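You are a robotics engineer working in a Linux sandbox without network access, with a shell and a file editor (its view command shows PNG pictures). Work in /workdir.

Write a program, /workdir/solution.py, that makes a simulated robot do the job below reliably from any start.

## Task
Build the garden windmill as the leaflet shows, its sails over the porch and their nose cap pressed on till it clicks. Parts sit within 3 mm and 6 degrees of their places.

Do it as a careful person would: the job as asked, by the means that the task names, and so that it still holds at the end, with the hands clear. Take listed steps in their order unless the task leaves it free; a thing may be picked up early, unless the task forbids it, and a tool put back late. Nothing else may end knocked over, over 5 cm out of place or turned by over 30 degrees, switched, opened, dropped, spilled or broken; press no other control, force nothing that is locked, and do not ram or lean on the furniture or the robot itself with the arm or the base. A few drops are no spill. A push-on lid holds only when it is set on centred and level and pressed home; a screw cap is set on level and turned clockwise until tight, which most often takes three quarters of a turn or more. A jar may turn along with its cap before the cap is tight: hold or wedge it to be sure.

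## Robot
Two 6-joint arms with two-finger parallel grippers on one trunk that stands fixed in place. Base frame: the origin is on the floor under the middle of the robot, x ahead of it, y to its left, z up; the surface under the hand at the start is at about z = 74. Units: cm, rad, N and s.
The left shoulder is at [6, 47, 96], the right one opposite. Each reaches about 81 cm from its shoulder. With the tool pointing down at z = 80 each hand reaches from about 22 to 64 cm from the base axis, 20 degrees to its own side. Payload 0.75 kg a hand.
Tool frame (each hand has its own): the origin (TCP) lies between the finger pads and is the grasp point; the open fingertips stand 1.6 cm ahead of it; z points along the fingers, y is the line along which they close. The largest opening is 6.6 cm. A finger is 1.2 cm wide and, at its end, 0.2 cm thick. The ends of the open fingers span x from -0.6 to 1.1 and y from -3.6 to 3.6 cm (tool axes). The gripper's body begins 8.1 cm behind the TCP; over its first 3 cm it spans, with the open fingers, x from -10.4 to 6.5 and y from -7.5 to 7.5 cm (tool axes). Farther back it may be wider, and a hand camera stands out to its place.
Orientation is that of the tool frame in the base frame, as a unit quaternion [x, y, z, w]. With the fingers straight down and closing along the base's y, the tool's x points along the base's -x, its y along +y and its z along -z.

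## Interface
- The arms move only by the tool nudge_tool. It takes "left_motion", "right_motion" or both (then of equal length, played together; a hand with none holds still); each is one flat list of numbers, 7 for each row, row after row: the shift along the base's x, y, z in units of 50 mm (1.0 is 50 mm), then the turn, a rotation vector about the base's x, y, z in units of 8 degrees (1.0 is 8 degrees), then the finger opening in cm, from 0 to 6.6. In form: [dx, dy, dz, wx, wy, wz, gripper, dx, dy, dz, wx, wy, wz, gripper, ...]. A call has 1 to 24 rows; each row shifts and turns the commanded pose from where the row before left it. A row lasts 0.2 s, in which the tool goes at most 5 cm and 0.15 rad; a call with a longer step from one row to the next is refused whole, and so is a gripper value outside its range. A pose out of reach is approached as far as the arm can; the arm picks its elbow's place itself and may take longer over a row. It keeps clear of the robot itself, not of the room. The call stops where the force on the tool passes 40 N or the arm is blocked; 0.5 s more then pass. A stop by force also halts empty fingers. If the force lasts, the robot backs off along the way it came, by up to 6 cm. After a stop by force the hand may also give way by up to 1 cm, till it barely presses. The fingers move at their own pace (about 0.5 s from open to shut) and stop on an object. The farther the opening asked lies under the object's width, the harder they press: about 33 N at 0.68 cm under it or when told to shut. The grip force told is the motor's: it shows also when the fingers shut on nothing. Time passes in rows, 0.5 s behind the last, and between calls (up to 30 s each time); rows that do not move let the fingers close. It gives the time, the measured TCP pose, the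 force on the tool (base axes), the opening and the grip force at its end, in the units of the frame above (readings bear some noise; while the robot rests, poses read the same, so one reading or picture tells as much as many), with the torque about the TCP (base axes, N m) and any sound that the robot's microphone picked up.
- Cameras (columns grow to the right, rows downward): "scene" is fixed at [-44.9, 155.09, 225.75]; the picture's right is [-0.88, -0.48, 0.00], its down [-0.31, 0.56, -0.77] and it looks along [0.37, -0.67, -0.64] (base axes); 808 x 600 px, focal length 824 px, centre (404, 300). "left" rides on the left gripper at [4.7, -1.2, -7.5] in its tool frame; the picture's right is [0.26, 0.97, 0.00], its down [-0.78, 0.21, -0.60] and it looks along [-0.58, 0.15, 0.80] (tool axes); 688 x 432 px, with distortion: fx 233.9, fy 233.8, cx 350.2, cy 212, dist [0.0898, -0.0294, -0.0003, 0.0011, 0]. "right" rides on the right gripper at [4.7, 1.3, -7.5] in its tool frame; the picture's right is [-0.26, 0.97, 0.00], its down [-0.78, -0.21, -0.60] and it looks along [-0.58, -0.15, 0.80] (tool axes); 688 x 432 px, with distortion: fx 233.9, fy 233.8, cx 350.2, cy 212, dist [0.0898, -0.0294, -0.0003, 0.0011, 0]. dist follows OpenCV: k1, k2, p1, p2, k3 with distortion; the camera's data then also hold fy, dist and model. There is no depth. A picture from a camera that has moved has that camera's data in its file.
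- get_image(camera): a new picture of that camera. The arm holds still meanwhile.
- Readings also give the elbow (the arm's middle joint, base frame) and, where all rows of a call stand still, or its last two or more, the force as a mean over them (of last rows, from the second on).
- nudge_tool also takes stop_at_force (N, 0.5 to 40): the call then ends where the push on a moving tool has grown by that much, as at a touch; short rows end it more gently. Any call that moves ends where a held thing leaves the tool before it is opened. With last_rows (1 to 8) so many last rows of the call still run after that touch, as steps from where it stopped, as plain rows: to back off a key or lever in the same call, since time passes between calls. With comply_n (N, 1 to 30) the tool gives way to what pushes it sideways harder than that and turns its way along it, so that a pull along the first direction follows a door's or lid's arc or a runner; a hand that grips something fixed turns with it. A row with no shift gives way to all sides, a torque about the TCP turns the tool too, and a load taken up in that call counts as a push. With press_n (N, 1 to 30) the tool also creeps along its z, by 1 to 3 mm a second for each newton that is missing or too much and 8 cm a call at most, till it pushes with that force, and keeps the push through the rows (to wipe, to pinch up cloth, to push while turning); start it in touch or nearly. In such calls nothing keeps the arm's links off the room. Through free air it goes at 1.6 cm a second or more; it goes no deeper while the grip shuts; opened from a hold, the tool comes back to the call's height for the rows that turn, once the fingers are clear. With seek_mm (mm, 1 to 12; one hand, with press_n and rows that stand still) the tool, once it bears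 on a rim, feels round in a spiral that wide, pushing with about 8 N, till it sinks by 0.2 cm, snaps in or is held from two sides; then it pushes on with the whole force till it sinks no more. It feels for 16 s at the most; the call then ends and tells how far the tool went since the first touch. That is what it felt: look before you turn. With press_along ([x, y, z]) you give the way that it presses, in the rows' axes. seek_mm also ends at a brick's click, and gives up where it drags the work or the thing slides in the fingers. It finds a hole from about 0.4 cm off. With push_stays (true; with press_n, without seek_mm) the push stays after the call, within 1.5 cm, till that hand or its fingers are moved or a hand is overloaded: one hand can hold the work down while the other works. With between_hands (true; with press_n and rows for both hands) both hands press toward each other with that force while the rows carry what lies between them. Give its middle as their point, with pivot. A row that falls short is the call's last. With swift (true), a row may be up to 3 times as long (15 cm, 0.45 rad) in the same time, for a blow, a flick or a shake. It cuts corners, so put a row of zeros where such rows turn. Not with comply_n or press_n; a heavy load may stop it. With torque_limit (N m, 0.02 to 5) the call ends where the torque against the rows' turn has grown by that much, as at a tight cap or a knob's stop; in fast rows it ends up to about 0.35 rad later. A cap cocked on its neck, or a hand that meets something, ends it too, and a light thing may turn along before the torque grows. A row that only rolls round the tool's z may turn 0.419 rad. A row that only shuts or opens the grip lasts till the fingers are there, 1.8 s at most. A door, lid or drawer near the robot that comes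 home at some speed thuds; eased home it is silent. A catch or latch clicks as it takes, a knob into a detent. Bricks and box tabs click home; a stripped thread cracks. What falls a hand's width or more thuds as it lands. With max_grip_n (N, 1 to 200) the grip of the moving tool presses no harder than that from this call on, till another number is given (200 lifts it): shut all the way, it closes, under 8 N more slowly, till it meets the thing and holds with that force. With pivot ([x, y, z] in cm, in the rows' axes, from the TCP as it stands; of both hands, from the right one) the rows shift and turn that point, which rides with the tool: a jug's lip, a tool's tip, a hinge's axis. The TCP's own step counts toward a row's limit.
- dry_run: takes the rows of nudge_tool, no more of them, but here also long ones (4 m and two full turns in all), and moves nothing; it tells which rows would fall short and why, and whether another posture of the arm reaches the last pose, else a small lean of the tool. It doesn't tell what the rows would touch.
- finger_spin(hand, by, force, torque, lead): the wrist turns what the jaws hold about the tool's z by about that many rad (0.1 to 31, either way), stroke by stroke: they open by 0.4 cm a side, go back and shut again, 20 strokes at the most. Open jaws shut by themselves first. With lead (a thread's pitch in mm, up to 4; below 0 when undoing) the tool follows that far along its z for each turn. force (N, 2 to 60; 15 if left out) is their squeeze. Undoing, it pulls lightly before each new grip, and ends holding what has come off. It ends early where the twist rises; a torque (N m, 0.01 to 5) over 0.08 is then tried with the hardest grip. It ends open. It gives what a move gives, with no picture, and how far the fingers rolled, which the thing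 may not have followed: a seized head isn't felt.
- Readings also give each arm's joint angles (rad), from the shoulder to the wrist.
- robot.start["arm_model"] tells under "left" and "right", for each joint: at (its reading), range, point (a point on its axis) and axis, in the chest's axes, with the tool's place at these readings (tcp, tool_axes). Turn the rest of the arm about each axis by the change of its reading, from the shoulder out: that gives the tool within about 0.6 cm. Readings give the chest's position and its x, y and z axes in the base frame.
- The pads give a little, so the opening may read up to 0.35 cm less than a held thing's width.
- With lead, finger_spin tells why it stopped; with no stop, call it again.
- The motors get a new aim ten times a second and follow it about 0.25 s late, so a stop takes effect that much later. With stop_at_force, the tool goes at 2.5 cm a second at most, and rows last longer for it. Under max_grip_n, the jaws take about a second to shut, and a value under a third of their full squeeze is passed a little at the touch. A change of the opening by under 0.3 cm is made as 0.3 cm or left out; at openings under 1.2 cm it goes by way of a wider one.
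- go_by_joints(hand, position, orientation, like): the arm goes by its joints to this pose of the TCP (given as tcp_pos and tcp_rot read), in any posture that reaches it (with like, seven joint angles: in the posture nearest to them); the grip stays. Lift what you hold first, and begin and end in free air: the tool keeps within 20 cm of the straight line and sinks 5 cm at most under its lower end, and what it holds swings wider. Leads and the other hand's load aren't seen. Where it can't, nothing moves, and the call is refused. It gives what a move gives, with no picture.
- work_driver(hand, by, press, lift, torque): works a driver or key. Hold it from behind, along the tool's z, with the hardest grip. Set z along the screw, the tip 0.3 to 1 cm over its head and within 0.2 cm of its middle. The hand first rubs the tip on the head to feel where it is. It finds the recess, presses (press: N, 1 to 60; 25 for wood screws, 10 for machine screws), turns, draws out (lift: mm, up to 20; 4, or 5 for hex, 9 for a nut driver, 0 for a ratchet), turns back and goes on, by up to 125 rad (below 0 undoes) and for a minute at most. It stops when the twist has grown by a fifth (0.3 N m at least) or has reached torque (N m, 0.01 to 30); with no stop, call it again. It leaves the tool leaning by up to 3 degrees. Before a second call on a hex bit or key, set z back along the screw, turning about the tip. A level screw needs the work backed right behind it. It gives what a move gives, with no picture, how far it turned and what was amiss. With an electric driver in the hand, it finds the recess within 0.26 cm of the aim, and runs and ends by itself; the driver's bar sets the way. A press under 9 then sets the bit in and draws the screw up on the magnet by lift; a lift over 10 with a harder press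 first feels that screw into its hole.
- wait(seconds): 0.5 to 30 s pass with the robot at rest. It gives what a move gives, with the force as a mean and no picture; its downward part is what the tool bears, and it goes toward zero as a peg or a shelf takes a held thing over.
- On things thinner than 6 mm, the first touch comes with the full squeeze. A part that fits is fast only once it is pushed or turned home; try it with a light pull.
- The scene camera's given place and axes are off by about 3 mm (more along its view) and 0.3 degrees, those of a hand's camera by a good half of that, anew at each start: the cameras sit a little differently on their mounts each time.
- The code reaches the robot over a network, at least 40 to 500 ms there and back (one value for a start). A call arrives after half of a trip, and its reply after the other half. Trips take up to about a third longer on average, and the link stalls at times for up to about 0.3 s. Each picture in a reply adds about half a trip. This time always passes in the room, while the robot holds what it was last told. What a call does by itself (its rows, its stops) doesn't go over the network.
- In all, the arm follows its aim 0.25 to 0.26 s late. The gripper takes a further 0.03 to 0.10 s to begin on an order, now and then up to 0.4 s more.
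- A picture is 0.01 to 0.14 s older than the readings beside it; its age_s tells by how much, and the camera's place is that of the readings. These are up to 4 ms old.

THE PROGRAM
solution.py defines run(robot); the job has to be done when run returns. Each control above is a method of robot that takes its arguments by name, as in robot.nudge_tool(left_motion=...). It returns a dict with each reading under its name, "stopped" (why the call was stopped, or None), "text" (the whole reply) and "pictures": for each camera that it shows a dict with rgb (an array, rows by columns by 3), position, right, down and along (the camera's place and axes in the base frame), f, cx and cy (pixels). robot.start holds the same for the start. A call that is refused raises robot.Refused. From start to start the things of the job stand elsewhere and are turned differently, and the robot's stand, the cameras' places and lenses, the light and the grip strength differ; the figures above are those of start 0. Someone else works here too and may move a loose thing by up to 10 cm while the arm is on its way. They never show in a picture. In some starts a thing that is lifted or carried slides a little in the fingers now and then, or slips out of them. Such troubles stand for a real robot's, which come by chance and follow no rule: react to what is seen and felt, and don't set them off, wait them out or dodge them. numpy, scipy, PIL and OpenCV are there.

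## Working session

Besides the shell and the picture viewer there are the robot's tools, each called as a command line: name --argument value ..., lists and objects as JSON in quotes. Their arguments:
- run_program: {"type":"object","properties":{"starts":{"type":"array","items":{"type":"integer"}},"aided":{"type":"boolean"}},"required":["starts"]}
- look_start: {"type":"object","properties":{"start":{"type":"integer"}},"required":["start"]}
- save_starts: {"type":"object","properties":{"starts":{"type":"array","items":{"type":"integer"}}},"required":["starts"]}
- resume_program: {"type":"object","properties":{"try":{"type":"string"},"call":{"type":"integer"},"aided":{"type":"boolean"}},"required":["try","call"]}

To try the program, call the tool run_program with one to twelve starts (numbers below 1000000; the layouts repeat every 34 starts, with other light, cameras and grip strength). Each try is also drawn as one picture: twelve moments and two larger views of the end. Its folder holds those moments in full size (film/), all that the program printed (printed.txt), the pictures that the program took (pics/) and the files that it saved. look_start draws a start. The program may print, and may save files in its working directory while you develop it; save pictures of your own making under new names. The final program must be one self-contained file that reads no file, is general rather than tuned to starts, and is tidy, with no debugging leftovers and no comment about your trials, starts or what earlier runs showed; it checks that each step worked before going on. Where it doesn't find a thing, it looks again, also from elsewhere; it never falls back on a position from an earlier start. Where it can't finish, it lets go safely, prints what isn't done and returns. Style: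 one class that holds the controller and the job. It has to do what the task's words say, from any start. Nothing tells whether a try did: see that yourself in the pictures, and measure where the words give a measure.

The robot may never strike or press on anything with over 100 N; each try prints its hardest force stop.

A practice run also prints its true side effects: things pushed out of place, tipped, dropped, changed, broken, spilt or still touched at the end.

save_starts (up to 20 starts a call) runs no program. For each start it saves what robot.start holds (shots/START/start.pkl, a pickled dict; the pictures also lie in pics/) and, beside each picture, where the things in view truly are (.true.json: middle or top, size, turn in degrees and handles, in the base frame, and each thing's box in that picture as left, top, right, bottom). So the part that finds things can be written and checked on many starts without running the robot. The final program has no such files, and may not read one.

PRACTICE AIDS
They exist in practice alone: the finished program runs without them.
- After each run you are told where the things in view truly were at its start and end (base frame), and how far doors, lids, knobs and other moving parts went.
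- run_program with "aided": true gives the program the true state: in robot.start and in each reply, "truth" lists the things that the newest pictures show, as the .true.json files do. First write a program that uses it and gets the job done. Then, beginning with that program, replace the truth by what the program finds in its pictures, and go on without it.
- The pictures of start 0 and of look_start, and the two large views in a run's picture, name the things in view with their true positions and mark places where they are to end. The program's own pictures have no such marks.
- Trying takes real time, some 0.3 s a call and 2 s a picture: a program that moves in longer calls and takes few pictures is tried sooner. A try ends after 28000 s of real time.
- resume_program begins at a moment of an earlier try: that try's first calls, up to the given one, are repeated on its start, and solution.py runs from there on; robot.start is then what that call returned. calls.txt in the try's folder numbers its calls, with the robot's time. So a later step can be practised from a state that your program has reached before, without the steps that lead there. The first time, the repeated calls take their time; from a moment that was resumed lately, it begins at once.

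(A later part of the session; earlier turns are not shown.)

```bash
cd /workdir; cat src/e_belief.py
```

```text
# ---------------------------------------------------------------- the job

def seat_on(base, pose, rim, lead=np.eye(4), yields=False, play=(0.025, 0.025, 0.015, 0.002, 0.002, 0.012)):
    """A part's place on another.

    The part comes in against the z of `lead`, which are axes on it, and may first touch `rim` short of its place.
    A base that yields tips under a light push. `play` is how loosely the part sits.
    """
    return Bag(on=base, pose=pose, rim=rim, lead=lead, yields=yields, play=play)


STOREYS = ["large", "medium", "small"]
SAILS = ["cream", "red"]
FIXTURES = ["rack", "block", "leaflet"]
STEPS = ["porch", "deck"] + RAILINGS + STOREYS + ["floor", "shaft", "roof", "cream", "red", "nose", "finial"]
SEATS = dict(
    porch=seat_on("foot", move(0, -5.775, 1.42), 0.5, play=(0.05, 0.05, 0.015, 0.002, 0.002, 0.025)),
    deck=seat_on("foot", move(z=5.8), 1.4), large=seat_on("deck", move(z=1.8), 1.4),
    medium=seat_on("large", move(z=4.4), 1.4), small=seat_on("medium", move(z=4.2), 1.4),
    floor=seat_on("small", move(z=4.0), 1.4),
    shaft=seat_on("floor", move(0, 2.85, 2.6) @ spin(X, np.pi / 2), 0.8, move(0, -0.8, 3.5) @ spin(X, -np.pi / 2),
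                  play=(0.05, 0.05, 0.02, 0.006, 0.01, 0.015)),
    roof=seat_on("floor", move(z=1.8), 1.6, play=(0.06, 0.06, 0.02, 0.003, 0.003, 0.012)),
    cream=seat_on("shaft", move(z=7.6), 3.3, yields=True, play=(0.03, 0.03, 0.08, 0.03, 0.03, 0.03)),
    red=seat_on("shaft", upright(0, 0, 8.8, np.pi / 2), 2.1, yields=True, play=(0.03, 0.03, 0.08, 0.03, 0.03, 0.04)),
    finial=seat_on("roof", move(0, -0.1, 3.0), 1.1, play=(0.05, 0.05, 0.03, 0.03, 0.03, 0.03)),
    nose=seat_on("shaft", move(z=10.0), 0.9, yields=True, play=(0.03, 0.03, 0.05, 0.02, 0.02, 0.02)),
    **{name: seat_on("deck", spin(Z, k * np.pi / 4) @ move(0, -7.7, 0.8), 0.77, yields=True,
                     play=(0.025, 0.025, 0.015, 0.02, 0.002, 0.008)) for k, name in enumerate(RAILINGS)})
HOLDERS = dict(
    shaft=seat_on("block", move(z=0.6), 2.6, play=(0.05, 0.05, 0.02, 0.01, 0.01, 0.02)),
    finial=seat_on("block", move(0, -5.5, 0.9), 1.1, play=(0.05, 0.05, 0.03, 0.03, 0.03, 0.03)),
    **{name: seat_on("rack", place, 0.7, play=(0.05, 0.03, 0.02, 0.01, 0.005, 0.01))
       for name, place in zip(RAILINGS, RACK_PLACES)})
LOOKALIKES = dict(foot=4, deck=2, porch=2, floor=2, roof=2, large=2, medium=2, small=2)
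SEARCH_ORDER = ["red", "leaflet", "deck", "rack", "cream", "floor", *STOREYS, "roof", "block", "porch", "finial", "nose"]
OUTLOOKS = ((30, 13, -15, -5), (40, 13, -15, 4), (50, 14, -18, 17), (52, 38, -15, 15), (42, 42, -15, 3), (30, 42, -15, -5))
YARD = solid_set([(lathe(12, (21, 0), (21, 9)), "slab")], 50)
SCRAPE = np.array([1, 1, 8])
DETOUR = 2.0
STAND_OFF = 3.5
LIFT = 3.5
SLIP = (0.3, 0.03, 0.3, 0.03, 0.15, 0.02)
NUDGE = (0.5, 0.5, 0.02, 0.002, 0.002, 0.12)
JOLT = (0.4, 0.4, 0.3, 0.08, 0.08, 0.1)

ARM_DOUBTS = dict(base=(0.35, 0.35, 0.35, 0.007, 0.007, 0.007), offsets=(0.015, 0.015, 0.015, 0.045, 0.04, 0.045),
                  mount=(0.17, 0.17, 0.35, 0.003, 0.003, 0.003), sway=(0.025, 0.025, 0.025, 0.002, 0.002, 0.002))
ON_TABLE = (1.5, 1.5, 0.02, 0.002, 0.002, 0.2)


class Windmill:
    """The controller and the job."""

    def __init__(self, robot):
        self.robot = robot
        self.random = np.random.default_rng(0)
        self.parts, self.arms, self.outline, self.failures = {}, {}, None, []
        names = [(hand, kind) for hand in HANDS for kind in ARM_DOUBTS] + ["foot"] + STEPS + FIXTURES
        self.slots = {name: slice(6 * k, 6 * k + 6) for k, name in enumerate(names)}
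        self.doubt = np.zeros((6 * len(names), 6 * len(names)))
        for hand in HANDS:
            joints = np.delete(robot.start["arm_model"][hand]["at"], 2) * JOINT_SIGNS[hand]
            mount = inv(SHOULDERS[hand] @ joint_frames(joints)[-1]) @ camera_pose(robot.start["pictures"][hand])
            self.arms[hand] = Bag(base=SHOULDERS[hand], offsets=np.zeros(6), mount=mount, sway=np.eye(4),
                                  told_mount=mount, joints=joints, aim=joints, in_step=False, parked=False,
                                  opening=WIDEST, width=WIDEST, load=None, grip=None, push=np.zeros(6))
        self.doubt_arms()

    # ------------------------------------------------------------ what is believed to be where

    def doubt_arms(self):
        for hand in HANDS:
            for kind, spread in ARM_DOUBTS.items():
                self.tie((hand, kind), np.diag(np.square(spread)))

    def tie(self, name, noise, source=None):
        """Makes the error of a state that of `source`, a linear map of all errors, plus noise."""
        slot = self.slots[name]
        source = np.zeros((6, len(self.doubt))) if source is None else source
        shared = source @ self.doubt
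        self.doubt[slot], self.doubt[:, slot] = shared, shared.T
        self.doubt[slot, slot] = shared @ source.T + noise

    def loosen(self, name, spread, axes=np.eye(4)):
        """Allows that a part, with what rests on it, has moved by about this much, in axes given from its own."""
        root = np.zeros((len(self.doubt), 6))
        for other in self.pile(name):
            root[self.slots[other]] = adjoint(inv(self.pose_of(other)) @ self.pose_of(name) @ axes) * spread
        self.doubt += root @ root.T

    def pile(self, name):
        """A part and all that rests on it."""
        return [name] + [top for other, part in self.parts.items() if part.on == name for top in self.pile(other)]

    def pass_to(self, name, hand):
        """Takes a part to ride with this hand from now on, or with none."""
        part, pose, motion = self.parts[name], self.pose_of(name), self.part_motion(name)
        self.arms[hand or part.hand].load = hand and name
        if hand:
            pose, motion = inv(self.camera(hand)) @ pose, motion - self.hand_motion(hand, pose)
            part.on = part.seat = None
        part.pose, part.hand = pose, hand
        self.tie(name, 0, motion)

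    def enter(self, name, pose, spread, on=None, axes=np.eye(4)):
        """Takes a part to be at this pose, resting on another part or else on the table."""
        source = adjoint(inv(pose) @ self.pose_of(on)) @ self.part_motion(on) if on else None
        self.parts[name] = Bag(model=MODELS[name], pose=pose, hand=None, on=on, seat=None)
        self.tie(name, 0, source)
        self.loosen(name, spread, axes)

    def set_down(self, name, pose, spread):
        """Takes a part to rest at about this pose, on the table or on a pair of sails that lies there."""
        corners = apply(pose, MODELS[name].corners)
        sole = corners[corners[:, Z] < corners[:, Z].min() + 0.05]
        on, level = None, TABLE
        for sails in SAILS if name in ("finial", "nose") else ():
            for height in (0.39, 0.6, 1.2) if sails in self.parts else ():
                probe = apply(inv(self.pose_of(sails)), [(*sole.mean(0)[:2], TABLE + height - 0.1)])
                if distance_to(MODELS[sails].bulk, probe) < 0.05:
                    on, level = sails, TABLE + height
        axes = inv(pose) @ move(*sole.mean(0))
        self.enter(name, shifted(pose, (level - sole[:, Z].min()) * UP),
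                   (spread, spread, 0.15 if on else 0.02, 0.002, 0.002, 0.08), axes=axes)
        self.parts[name].on = on

    def chain(self, name):
        """A part and those that bear it, as far as they sit in seats."""
        return [name] + self.chain(self.parts[name].on) if name and self.parts[name].seat else []

    def seat(self, name, seat, spread=None):
        """Takes a part to sit in a seat, as loosely as that lets it."""
        self.enter(name, self.seat_pose(seat), spread or seat.play, seat.on, seat.lead)
        self.parts[name].seat = seat if seat.on else None

    def mounted(self, name):
        return name in self.parts and self.parts[name].seat is SEATS.get(name, False)

    def settle(self):
        """Takes the parts of the mill to have sunk back into their seats after a touch."""
        for name in self.pile("foot")[1:]:
            if self.parts[name].seat:
                self.seat(name, self.parts[name].seat)

    def seat_pose(self, seat):
        return self.pose_of(seat.on) @ seat.pose if seat.on else seat.pose

    def entry(self, seat):
        """Axes at the end of a part's way into a seat; z points back along that way."""
        return self.seat_pose(seat) @ seat.lead

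    def off_seat(self, name, seat):
        """The twist by which a part lies off a seat, in the axes of its entry."""
        return untwist(inv(self.entry(seat)) @ self.pose_of(name) @ seat.lead)

    def set_joints(self, hand, joints):
        """Notes a new posture; the part of the arm's error that depends on posture fades with the change."""
        arm, slot = self.arms[hand], self.slots[hand, "sway"]
        kept = np.exp(-length(joints - arm.joints) / 0.6)
        arm.joints, arm.sway = joints, twist(kept * untwist(arm.sway))
        self.tie((hand, "sway"), (1 - kept ** 2) * np.diag(np.square(ARM_DOUBTS["sway"])),
                 kept * np.eye(len(self.doubt))[slot])

    def tool(self, hand, joints=None):
        arm = self.arms[hand]
        return arm.base @ joint_frames((arm.joints if joints is None else joints) + arm.offsets)[-1] @ arm.sway

    def camera(self, hand, joints=None):
        return self.tool(hand, joints) @ self.arms[hand].mount

    def joints_for(self, hand, tool):
        arm = self.arms[hand]
        return solve_joints(inv(arm.base) @ tool @ inv(arm.sway)) - arm.offsets

    def pose_of(self, name):
        """A part's pose in the base frame; that of a held part is kept from the hand's camera."""
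        part = self.parts[name]
        return self.camera(part.hand) @ part.pose if part.hand else part.pose

    def hand_motion(self, hand, pose):
        """How all errors move a pose that rides with the hand's camera, in that pose's axes."""
        arm, motion, into = self.arms[hand], np.zeros((6, len(self.doubt))), inv(pose)
        for kind, axes in (("base", arm.base), ("sway", self.tool(hand)), ("mount", self.camera(hand))):
            motion[:, self.slots[hand, kind]] = adjoint(into @ axes)
        motion[:, self.slots[hand, "offsets"]] = joint_motion(arm.joints + arm.offsets, inv(arm.base) @ pose)
        return motion

    def part_motion(self, name):
        """How all errors move a part, in its own axes."""
        hand = self.parts[name].hand
        motion = self.hand_motion(hand, self.pose_of(name)) if hand else np.zeros((6, len(self.doubt)))
        motion[:, self.slots[name]] = np.eye(6)
        return motion

    def correct(self, motion, information, pull):
        """The Kalman update for evidence about the twist that `motion` maps the errors to."""
        shared = self.doubt @ motion.T
        gain = shared @ inv(np.eye(len(motion)) + information @ motion @ shared)
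        self.doubt -= gain @ information @ shared.T
        self.doubt = (self.doubt + self.doubt.T) / 2
        steps = (gain @ pull).reshape(-1, 6)
        for name, step, change in zip(self.slots, steps, twist(steps)):
            if name in self.parts:
                self.parts[name].pose = self.parts[name].pose @ change
            elif isinstance(name, tuple):
                arm, kind = vars(self.arms[name[0]]), name[1]
                arm[kind] = arm[kind] + step if kind == "offsets" else arm[kind] @ change

    # ------------------------------------------------------------ seeing

    def snap(self, hand):
        """A new picture from a hand's camera, with the fingers masked."""
        arm = self.arms[hand]
        view = develop(self.robot.get_image(camera=hand)["pictures"][hand])
        self.set_joints(hand, solve_joints(inv(SHOULDERS[hand]) @ view.pose @ inv(arm.told_mount)))
        view.hand, view.joints, view.pose, view.whole = hand, arm.joints, self.camera(hand), view.free.copy()
        view.jaws, arm.view = self.jaws(view.pose), view
        for corners in (FINGER, KNUCKLE):
            for jaw in np.split(jaw_points(corners, arm.width), 2):
                blank_out(view, view.free, apply(inv(arm.mount), jaw), 5)
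        return view

    def jaws(self, camera):
        """All four fingers as bodies, in a camera's axes."""
        return [(JAW, inv(camera) @ self.tool(hand) @ np.diag([1, side, 1, 1]) @ move(y=arm.width / 2))
                for hand, arm in self.arms.items() for side in (1, -1)]

    def recall(self, view):
        """Puts the belief about an arm into the posture in which it took this picture."""
        self.set_joints(view.hand, view.joints)
        view.pose = self.camera(view.hand)

    def scene(self, view, name, pose):
        """A part at this pose and, behind it in the list, the parts that may overlap it in the picture."""
        into = inv(view.pose)
        bodies = [(MODELS[name], into @ pose)]
        bodies += [(part.model, into @ self.pose_of(other)) for other, part in self.parts.items() if other != name]
        bodies += view.jaws
        boxes = [project(view, apply(at, thing.corners)) for thing, at in bodies]
        return [body for body, corners in zip(bodies, boxes)
                if (corners.min(0) <= boxes[0].max(0)).all() and (corners.max(0) >= boxes[0].min(0)).all()]

    def observe(self, view, name, guess=None, upset=None):
        """Fits a part to a picture and, if it is found there, learns from it. Gives the fit or None.

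        An upset is a spread and axes by which the part may have moved; it counts if the picture clearly says so.
        """
        view.pose, pose = self.camera(view.hand), self.pose_of(name)
        if self.parts[name].hand == view.hand:
            view = Bag(**{**vars(view), "free": view.whole})
        motion = self.part_motion(name) - self.hand_motion(view.hand, pose)
        noise = self.fit_noise(view, self.parts[name].model, pose)
        spread, bodies = motion @ self.doubt @ motion.T + noise, self.scene(view, name, pose)
        if guess is None:
            fit = fit_body(view, bodies, spread, self.random)
        else:
            fit = fit_body(view, [(self.parts[name].model, guess)], 100 * noise, self.random)
            fit.pull += fit.information @ untwist(inv(pose) @ view.pose @ guess)
        moved, first = 0, fit
        for scale in (0.3, 1, 1) if upset else ():
            root = adjoint(upset[1]) * upset[0] * scale
            other = fit_body(view, bodies, spread + root @ root.T, self.random)
            if other and other.quality > 0.28 and (not fit or support(other) > 1.25 * support(fit) + 2):
                fit, moved = other, scale
        if moved:
            self.trace("upset", name, moved, fit.step, support(fit), first and support(first))
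            self.loosen(name, np.multiply(upset[0], moved), upset[1])
        if fit:
            fit.found = fit.quality > 0.22
            if fit.found:
                damping = inv(np.eye(6) + fit.information @ noise)
                self.correct(motion, damping @ fit.information, damping @ fit.pull)
        return fit

    def look(self, hand, **upsets):
        """Takes a picture and learns from every part in it, the largest first and those that may have moved last."""
        view, ranks = self.snap(hand), {}
        for name, part in self.parts.items():
            points = apply(inv(view.pose) @ self.pose_of(name), part.model.bulk.points)
            pixels = project(view, points)
            pixels = pixels[lookup(view.whole if part.hand else view.free, pixels) > 0]
            if len(pixels) > 2 and name != "leaflet" and length(points).min() < 45:
                ranks[name] = name in upsets, -length(np.ptp(pixels, axis=0))
        view.fits = {name: self.observe(view, name, upset=upsets.get(name)) for name in sorted(ranks, key=ranks.get)}
        view.found = [name for name, fit in view.fits.items() if fit and fit.found]
        return view

    def pin(self, motion, off, spread):
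        """Learns that a twist, believed to be `off`, is in fact nil within this spread."""
        information = np.diag(np.power(spread, -2.0))
        self.correct(motion, information, -information @ off)

    @staticmethod
    def fit_noise(view, thing, pose):
        """The error that a fit keeps however many edges it has, from blur and flaws of the model."""
        sight = place_of(inv(pose) @ view.pose) - thing.middle
        across = 0.004 + 0.1 * length(sight) / view.f
        noise = np.diag(np.repeat([across ** 2, (0.001 + 0.7 * across / thing.radius) ** 2], 3))
        noise[:3, :3] += np.outer(sight, sight) * (0.7 * across / thing.radius) ** 2
        return adjoint(move(*thing.middle)) @ noise @ adjoint(move(*thing.middle)).T

    def mark_claimed(self, views, but=(), under=()):
        """Marks what known parts account for; those named as `under` count as ground to stand on."""
        for view in views:
            view.pose, view.unclaimed, view.ground = self.camera(view.hand, view.joints), view.free.copy(), view.wood.copy()
            for name, part in self.parts.items():
                mask = np.ones_like(view.free) if name in (*but, *under) else view.unclaimed
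                for corners, _ in part.model.bulk.shapes:
                    blank_out(view, mask, apply(inv(view.pose) @ self.pose_of(name), corners), 1)
                for paint in np.unique(part.model.paints, axis=0) if name in under else ():
                    like = likeness(view, view.tone[mask == 0], paint, np.float32(1))
                    view.ground[mask == 0] = np.maximum(view.ground[mask == 0], like)

    def on_table(self, points, margin=0.5):
        if self.outline is None:
            return ahead(points)
        return (points[..., :2] @ self.outline[:, :2].T + self.outline[:, 2]).max(-1) < -margin

    def locate(self, views, name, rests=(np.eye(4),), slack=1.0):
        """The best place for a thing by colours and edges, or None if there is no good one."""
        thing, best = MODELS[name], None
        for rest in rests:
            for found in search(views, thing, rest, self.random, self.on_table):
                root = adjoint(inv(rest)) * (0.3, 0.3, 0.15, 0.01, 0.01, 0.02 + 0.2 / thing.radius) * slack
                fits = [fit_body(view, self.scene(view, name, found.pose), root @ root.T, self.random)
                        for view in found.views if found.score > -0.1]
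                found.fits = [fit for fit in fits if fit]
                if found.fits:
                    found.quality = sum(fit.weights.sum() for fit in found.fits) / (20 + sum(len(fit.weights) for fit in found.fits))
                    found.merit = found.quality + 0.5 * found.score
                    self.trace("cand", name, place_of(found.pose)[:2], yaw_of(found.pose) / DEG, found.score, found.quality)
                    if found.merit > (best.merit if best else 0.1):
                        best = found
        if best:
            best.pose = best.pose @ twist(max(best.fits, key=lambda fit: fit.quality * fit.weights.sum()).step)
        return best

    def learn_from(self, views, names):
        for view in views:
            self.recall(view)
            for name in names:
                self.observe(view, name)

    def face_right_way(self, views, name, turns):
        """Turns the belief about a nearly symmetric part the way the colours say; gives how clearly they do."""
        ways, misses = spin(Z, np.arange(turns) * 2 * np.pi / (turns * self.parts[name].model.turns)), 0
        for view in views:
            view.pose = self.camera(view.hand, view.joints)
            (thing, pose), *others = self.scene(view, name, self.pose_of(name))
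            misses += mismatches(view, [[(thing, pose @ way)] + others for way in ways], apply(pose, thing.corners))
        self.relabel(name, ways[misses.argmin()])
        return np.diff(np.sort(misses))[0]

    def relabel(self, name, turn):
        """Gives a part new axes, as where a turn leaves it the same."""
        self.parts[name].pose = self.parts[name].pose @ turn
        self.tie(name, 0, adjoint(inv(turn)) @ np.eye(len(self.doubt))[self.slots[name]])

    def anchor_cameras(self, views):
        """Finds the foot with each hand's camera, which sets the arms' geometry roughly right."""
        self.mark_claimed(views)
        sightings = []
        for hand in HANDS:
            finds = [self.locate([view], "foot", slack=3) for view in views if view.hand == hand]
            found = max(filter(None, finds), key=lambda found: found.merit * len(found.fits[0].weights) ** 0.3)
            sightings.append((found.views[0], inv(found.views[0].pose) @ found.pose))
        pose = sightings[0][0].pose @ sightings[0][1]
        for _ in range(2):
            self.doubt_arms()
            self.enter("foot", standing(stance_of(pose)), np.multiply(ON_TABLE, (4, 4, 1, 1, 1, 1)))
            for view, seen in sightings:
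                self.recall(view)
                quarters = round((yaw_of(pose) - yaw_of(view.pose @ seen)) / (np.pi / 2))
                self.observe(view, "foot", seen @ spin(Z, quarters * np.pi / 2))
            self.learn_from(views, ["foot"])
            pose = self.pose_of("foot")
        self.mark_claimed(views)
        self.outline = table_outline(views)

    def discover(self, views, name):
        """Looks for a thing in the pictures and enters it, with whatever it carries."""
        self.mark_claimed(views, under=SAILS if name in ("finial", "nose") else ())
        found = self.locate(views, "full " + name if name in ("rack", "block") else name,
                            slack=6 if name == "leaflet" else 1.5)
        if found:
            self.set_down(name, standing(stance_of(found.pose)), 3 if name == "leaflet" else 0.3)
            if name in LOOKALIKES:
                self.face_right_way(found.views, name, LOOKALIKES[name])
            carried = dict(rack=RAILINGS, block=["shaft"]).get(name, [])
            for other in carried:
                self.seat(other, HOLDERS[other])
            self.learn_from(found.views, [name, *carried])
            return found

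    def trace(self, *what):
        pass
```

```bash
cd /workdir; cat src/g_plan.py
```

```text
    # ------------------------------------------------------------ planning

    def obstacles(self, but=()):
        return [(part.model.bulk, self.pose_of(name)) for name, part in self.parts.items() if name not in but]

    def arm_balls(self, hand, postures, balls, told=False):
        """Centres, for each posture, and radii of the forearm's balls and of these, which ride with the tool.

        They are where they are believed to be, or where the robot's own readings tell.
        """
        arm = self.arms[hand]
        base, frames = (SHOULDERS[hand], joint_frames(postures)) if told else (arm.base, joint_frames(postures + arm.offsets))
        centres = [apply(base @ frames[j], some[:, :3]) for j, some in ((3, FOREARM_BALLS), (5, balls))]
        return np.concatenate(centres, -2), np.r_[FOREARM_BALLS[:, 3], balls[:, 3]]

    def clearance(self, hand, postures, balls, obstacles, alone=False):
        """For each posture, how near the arm comes to the obstacles, the table, the robot's base or the other arm."""
        centres, radii = self.arm_balls(hand, postures, balls)
        gap = np.min([gaps(centres, radii, obstacles), (centres[..., Z] - radii).min(1) - TABLE,
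                      gaps(*self.arm_balls(hand, postures, balls, True), [(PLATFORM, np.eye(4))])], axis=0)
        other = self.arms[OTHER[hand]]
        theirs = self.arm_balls(OTHER[hand], other.joints, np.vstack([HAND_BALLS, finger_balls(other.width)]))
        for centre, size in () if alone else zip(*theirs):
            near = length(centres[:, -1] - centre) < 35
            gap[near] = np.minimum(gap[near], (length(centres[near] - centre) - radii).min(1) - size - 0.5)
        return gap

    def body(self, hand):
        """The balls that stand for a hand and what it holds."""
        arm = self.arms[hand]
        if not arm.load:
            return hand_balls(max(arm.width, arm.opening))
        return np.vstack([hand_balls(arm.width), load_balls(self.parts[arm.load].model, self.hold(hand))])

    def hold(self, hand):
        """The pose of the held part in the tool's axes."""
        return self.arms[hand].mount @ self.parts[self.arms[hand].load].pose

    def route(self, hand, goal):
        """Postures that lead to the goal well clear of everything."""
        arm = self.arms[hand]
        balls, obstacles = self.body(hand), self.obstacles([arm.load])
        ends = np.array([arm.joints, goal])
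        tools, least = self.tool(hand, ends), self.clearance(hand, ends, balls, obstacles)
        rises = sorted(np.ndindex(5, 5), key=sum)
        for attempt in range(400):
            shifts = np.outer(np.array([0, 4, 9, 16, 25])[list(rises[attempt % len(rises)])], UP)
            shifts += self.random.normal(size=(2, 3)) * min(attempt // len(rises), 4) * (3, 3, 1)
            detours = np.clip(self.joints_for(hand, shifted(tools, shifts)), JOINT_LOW, JOINT_HIGH)
            track = np.vstack([ends[0], np.where(shifts.any(1)[:, None], detours, ends), ends[1]])
            track = resample(track, np.arange(4), np.linspace(0, 3, 25))
            marks = np.cumsum(np.r_[0, strides(track, 1, 0.07) + 1e-9])
            gone = np.linspace(0, marks[-1], int(marks[-1]) + 2)
            track = resample(track, marks, gone)
            needed = np.minimum(1.8, np.minimum(least[0] + 0.25 * gone, least[1] + 0.25 * gone[::-1]) - 0.3)
            if all((self.clearance(hand, track[some], balls, obstacles) > needed[some]).all()
                   for some in (np.s_[1::6], np.s_[:])):
                return track
        raise RuntimeError("there is no clear way")

    def travel(self, hand, goal, pace=3.5):
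        self.follow(hand, self.route(hand, goal), pace)

    def park(self, hand):
        if not self.arms[hand].parked:
            self.travel(hand, PARKED)
            self.arms[hand].parked = True

    def viewpoints(self, hand, point, distance):
        """Clear postures in which the hand's camera has this point just beyond the fingertips."""
        heading, pitch, roll = np.mgrid[0:360:20, -20:90:20, -150:151:75].reshape(3, -1) * DEG
        tools = spin(Z, heading) @ spin(Y, np.pi - pitch) @ spin(Z, roll)
        target = self.arms[hand].mount @ spin(X, 20 * DEG) @ move(z=distance)
        postures = self.joints_for(hand, shifted(tools, point - place_of(tools @ target)))
        postures = postures[joint_room(postures) > 0.1]
        return postures[self.clearance(hand, postures, hand_balls(WIDEST), self.obstacles()) > 2.5]

    def vantage(self, hand, point, names, but=()):
        """The clear posture from which the hand's camera tells best where these parts are around a point."""
        postures = np.vstack([self.viewpoints(hand, point, distance) for distance in (14, 19, 26)])
        cameras, other = self.camera(hand, postures), self.arms[OTHER[hand]]
        sights = place_of(cameras) - point
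        centres, radii = self.arm_balls(OTHER[hand], other.joints, HAND_BALLS)
        lines = point + np.linspace(0, 1, 12)[:, None, None, None] * sights[:, None]
        usable = (length(lines - centres) > radii + 1).all((0, 2)) & (unit(sights)[:, Z] > 0.25)
        for eye in but:
            usable &= unit(sights) @ unit(eye - point) < 0.85
        best = Bag(doubt=np.inf)
        for k in self.random.permutation(np.flatnonzero(usable))[:40]:
            view, doubt = Bag(**{**vars(self.arms[hand].view), "pose": cameras[k], "jaws": self.jaws(cameras[k])}), 0
            for name in names:
                pose = self.pose_of(name)
                motion = visible_edges(view, self.scene(view, name, pose)).motion @ adjoint(inv(pose) @ move(*point))
                doubt += np.trace(inv(0.1 * motion.T @ motion + np.diag(np.repeat([0.3, 0.05], 3) ** -2))[:3, :3])
            doubt *= 1 + 0.2 * np.abs(postures[k] - self.arms[hand].joints).max()
            if doubt < best.doubt:
                best = Bag(doubt=doubt, posture=postures[k])
        if np.isinf(best.doubt):
            raise RuntimeError(f"the {names[0]} cannot be seen")
        return best.posture

    def strain(self, hand, tools, out):
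        """The cost of holding these tool poses and of leaving them by `out`; infinite beyond the joints' range."""
        stations = np.array([tools, shifted(tools, out), drawn_back(tools, out, STAND_OFF)])
        room = joint_room(self.joints_for(hand, stations)).min(0)
        return np.where(room > 0.02, 1.5 * np.exp(-np.abs(room) / 0.15), np.inf)

    def station(self, name, poses, out=LIFT * UP, costs=0, obstacles=None):
        """Poses at which a part may be taken or left, with the cost of each hand's grips at each."""
        thing = MODELS[name]
        tools = poses[:, None] @ np.array([grip.pose for grip in thing.grips])
        table = np.array([self.strain(hand, tools, out) for hand in HANDS]) + np.reshape(costs, (-1, 1))
        table += [grip.cost / 2 for grip in thing.grips]
        return Bag(thing=thing, poses=poses, out=out, tools=tools, table=table, rooms={},
                   obstacles=self.obstacles(self.pile(name)) if obstacles is None else obstacles)

    def source(self, name, obstacles=None):
        """The station where a part lies; after failures, chance has a say in the choice of grip."""
        station = self.station(name, self.pose_of(name) @ MODELS[name].likes, obstacles=obstacles)
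        station.table += self.random.random((2, 1, len(station.thing.grips))) * 0.5 * self.failures.count(name)
        return station

    def goal(self, name, seats, costs=0):
        station = self.station(name, np.array([self.seat_pose(seat) for seat in seats]),
                               self.entry(seats[0])[:3, Z] * (seats[0].rim + 2), costs)
        station.seats = seats
        return station

    def has_room(self, station, side, number, grip):
        """Whether the open hand can come to a grip at a station and leave it; if not, that grip is struck."""
        tool, hand, thing = station.tools[number, grip], HANDS[side], station.thing
        key = hand, *tool.round(2).ravel()
        if key not in station.rooms:
            tools = drawn_back(tool, station.out, np.array([0, 0.4, 1])[:, None] * STAND_OFF)
            station.rooms[key] = self.clearance(hand, self.joints_for(hand, tools), hand_balls(thing.grips[grip].opening),
                                                station.obstacles + [(thing.bulk, station.poses[number])], True).min() > 0.1
        if not station.rooms[key]:
            station.table[side, number, grip] = np.inf
        return station.rooms[key]

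    def choose(self, *stations):
        """The first leg of the cheapest way to carry a part from station to station, or None."""
        while True:
            legs, rest = [], 0
            for here, there in list(zip(stations, stations[1:]))[::-1]:
                arriving = there.table + np.reshape(rest, (-1, 1))
                leaving = here.table + arriving.min(1, keepdims=True)
                legs, rest = [(here, there, leaving, arriving)] + legs, leaving.min((0, 2))
            if np.isinf(rest.min()):
                return None
            number, stops = rest.argmin(), []
            for here, there, leaving, arriving in legs:
                side, grip = divmod(leaving[:, number].argmin(), leaving.shape[2])
                stops.append((here, side, number, grip))
                number = arriving[side, :, grip].argmin()
                stops.append((there, side, number, grip))
            if all(self.has_room(*stop) for stop in stops):
                (here, side, start, grip), (_, _, end, _) = stops[:2]
                return Bag(cost=rest.min(), hand=HANDS[side], grip=here.thing.grips[grip], start=start, end=end)

    def free_spots(self, name, keep_off=()):
        """The station of the places where a part may wait: its holder, or clear spots of the table."""
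        if name in HOLDERS:
            slots = [SEATS[other] for other in RAILINGS if name in RAILINGS and not self.mounted(other)]
            return self.goal(name, [HOLDERS[name]] + slots)
        poses = standing(self.random.uniform((22, -55, -np.pi), (64, 55, np.pi), (2500, 3)))
        balls = load_balls(MODELS[name], np.eye(4))
        balls = balls[np.unique((balls[:, :2] / 1.5).round(), axis=0, return_index=True)[1]]
        centres = apply(poses, balls[:, :3] * (1, 1, 0))
        gap = gaps(centres, balls[:, 3], self.obstacles([name]) + [(YARD, pose) for pose in (self.pose_of("foot"), *keep_off)], 5)
        clear = np.flatnonzero((gap > 1.8) & self.on_table(centres, 2).all(1))[:300]
        if not len(clear):
            raise RuntimeError(f"there is no room for the {name}")
        return self.goal(name, [seat_on(None, pose, 0.1, play=(0.3, 0.3, 0.02, 0.002, 0.002, 0.05)) for pose in poses[clear]],
                         2 * np.exp(-gap[clear] / 2) + 0.01 * length(place_of(poses[clear] - self.pose_of(name))))

    def backing(self, roof, obstacles):
        """For each hand, the grip with which the other one can hold the cap against it, or None."""
        plans = []
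        for side in range(2):
            station = self.station("cap", roof[None], obstacles=obstacles)
            station.table[side] = np.inf
            plans.append(self.choose(station, station))
        return plans

    def toil(self, foot, sources, limit):
        """How awkward the building is with the foot at this pose; the count ends where it passes the limit."""
        poses, total = dict(foot=foot), 0
        for name in STEPS:
            poses[name] = poses[SEATS[name].on] @ SEATS[name].pose
        for name in sources:
            seat = SEATS[name]
            obstacles = self.obstacles(poses) + [(MODELS[other].bulk, poses[other]) for other in list(poses)[:STEPS.index(name) + 1]]
            goal = self.station(name, poses[name][None], (poses[name] @ seat.lead)[:3, Z] * (seat.rim + 2), 0, obstacles)
            for side, plan in enumerate(self.backing(poses["roof"], obstacles) if name == "nose" else ()):
                goal.table[side] += plan.cost if plan else np.inf
            source = Bag(**{**vars(sources[name]), "table": sources[name].table.copy(), "rooms": {}, "obstacles": obstacles})
            direct = self.choose(source, goal)
            plan = direct or name not in ("shaft", "finial") and self.choose(goal, goal)
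            total += plan.cost + (0 if direct else DETOUR) if plan else np.inf
            if total >= limit:
                break
        return total

    def site(self):
        """The best place to build: the stances that lead the foot there, and the parts that lie in its way."""
        here = stance_of(self.pose_of("foot"))
        sources = {name: self.source(name) for name in sorted(STEPS, key=lambda name: len(MODELS[name].grips))}
        names = FIXTURES + [name for name in STEPS if not self.parts[name].seat]
        outlines = [apply(self.pose_of(name), MODELS[name].bulk.points) for name in names]
        first, points = np.cumsum([0] + [len(some) for some in outlines[:-1]]), np.vstack(outlines)

        def room(stances):
            return np.minimum.reduceat(np.abs(apply(inv(standing(stances)), points)[..., :2]).max(-1).min(0), first) - 7.5

        needed = np.minimum(room(here[None]) - 0.2, [4 if name == "finial" else 1.5 for name in names])
        best = Bag(cost=self.toil(standing(here), sources, np.inf), legs=[], way=[], blockers=[])
        moves = stance_change(here, np.mgrid[30:56:3, -16:24:3, -np.pi:np.pi:20 * DEG].reshape(3, -1).T)
        efforts = 4 + 0.1 * length(moves * (1, 1, 5))
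        for effort, change in sorted(zip(efforts, moves.tolist())):
            there, options = here + change, []
            if effort + 4 > best.cost or not self.on_table(there[None], 9):
                continue
            crowding = np.minimum.reduceat(length(points[:, :2] - there[:2]), first) < 12
            for legs in ([there], [np.r_[there[:2], here[2]], there], [np.r_[here[:2], there[2]], there]):
                way = resample([here, *legs], np.linspace(0, 1, len(legs) + 1), np.linspace(0, 1, 25))
                blockers = [name for name, hit, near in zip(names, room(way) < needed, crowding)
                            if hit or near and name in STEPS[2:]]
                if not set(blockers) & set(FIXTURES):
                    options.append(Bag(cost=effort + 0.3 * len(legs) + DETOUR * len(blockers), legs=legs,
                                       way=standing(way), blockers=blockers))
            option = min(options, key=lambda option: option.cost, default=best)
            if option.cost + 4 < best.cost:
                option.cost += self.toil(standing(there), sources, best.cost - option.cost)
                best = min(best, option, key=lambda option: option.cost)
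        return best
```

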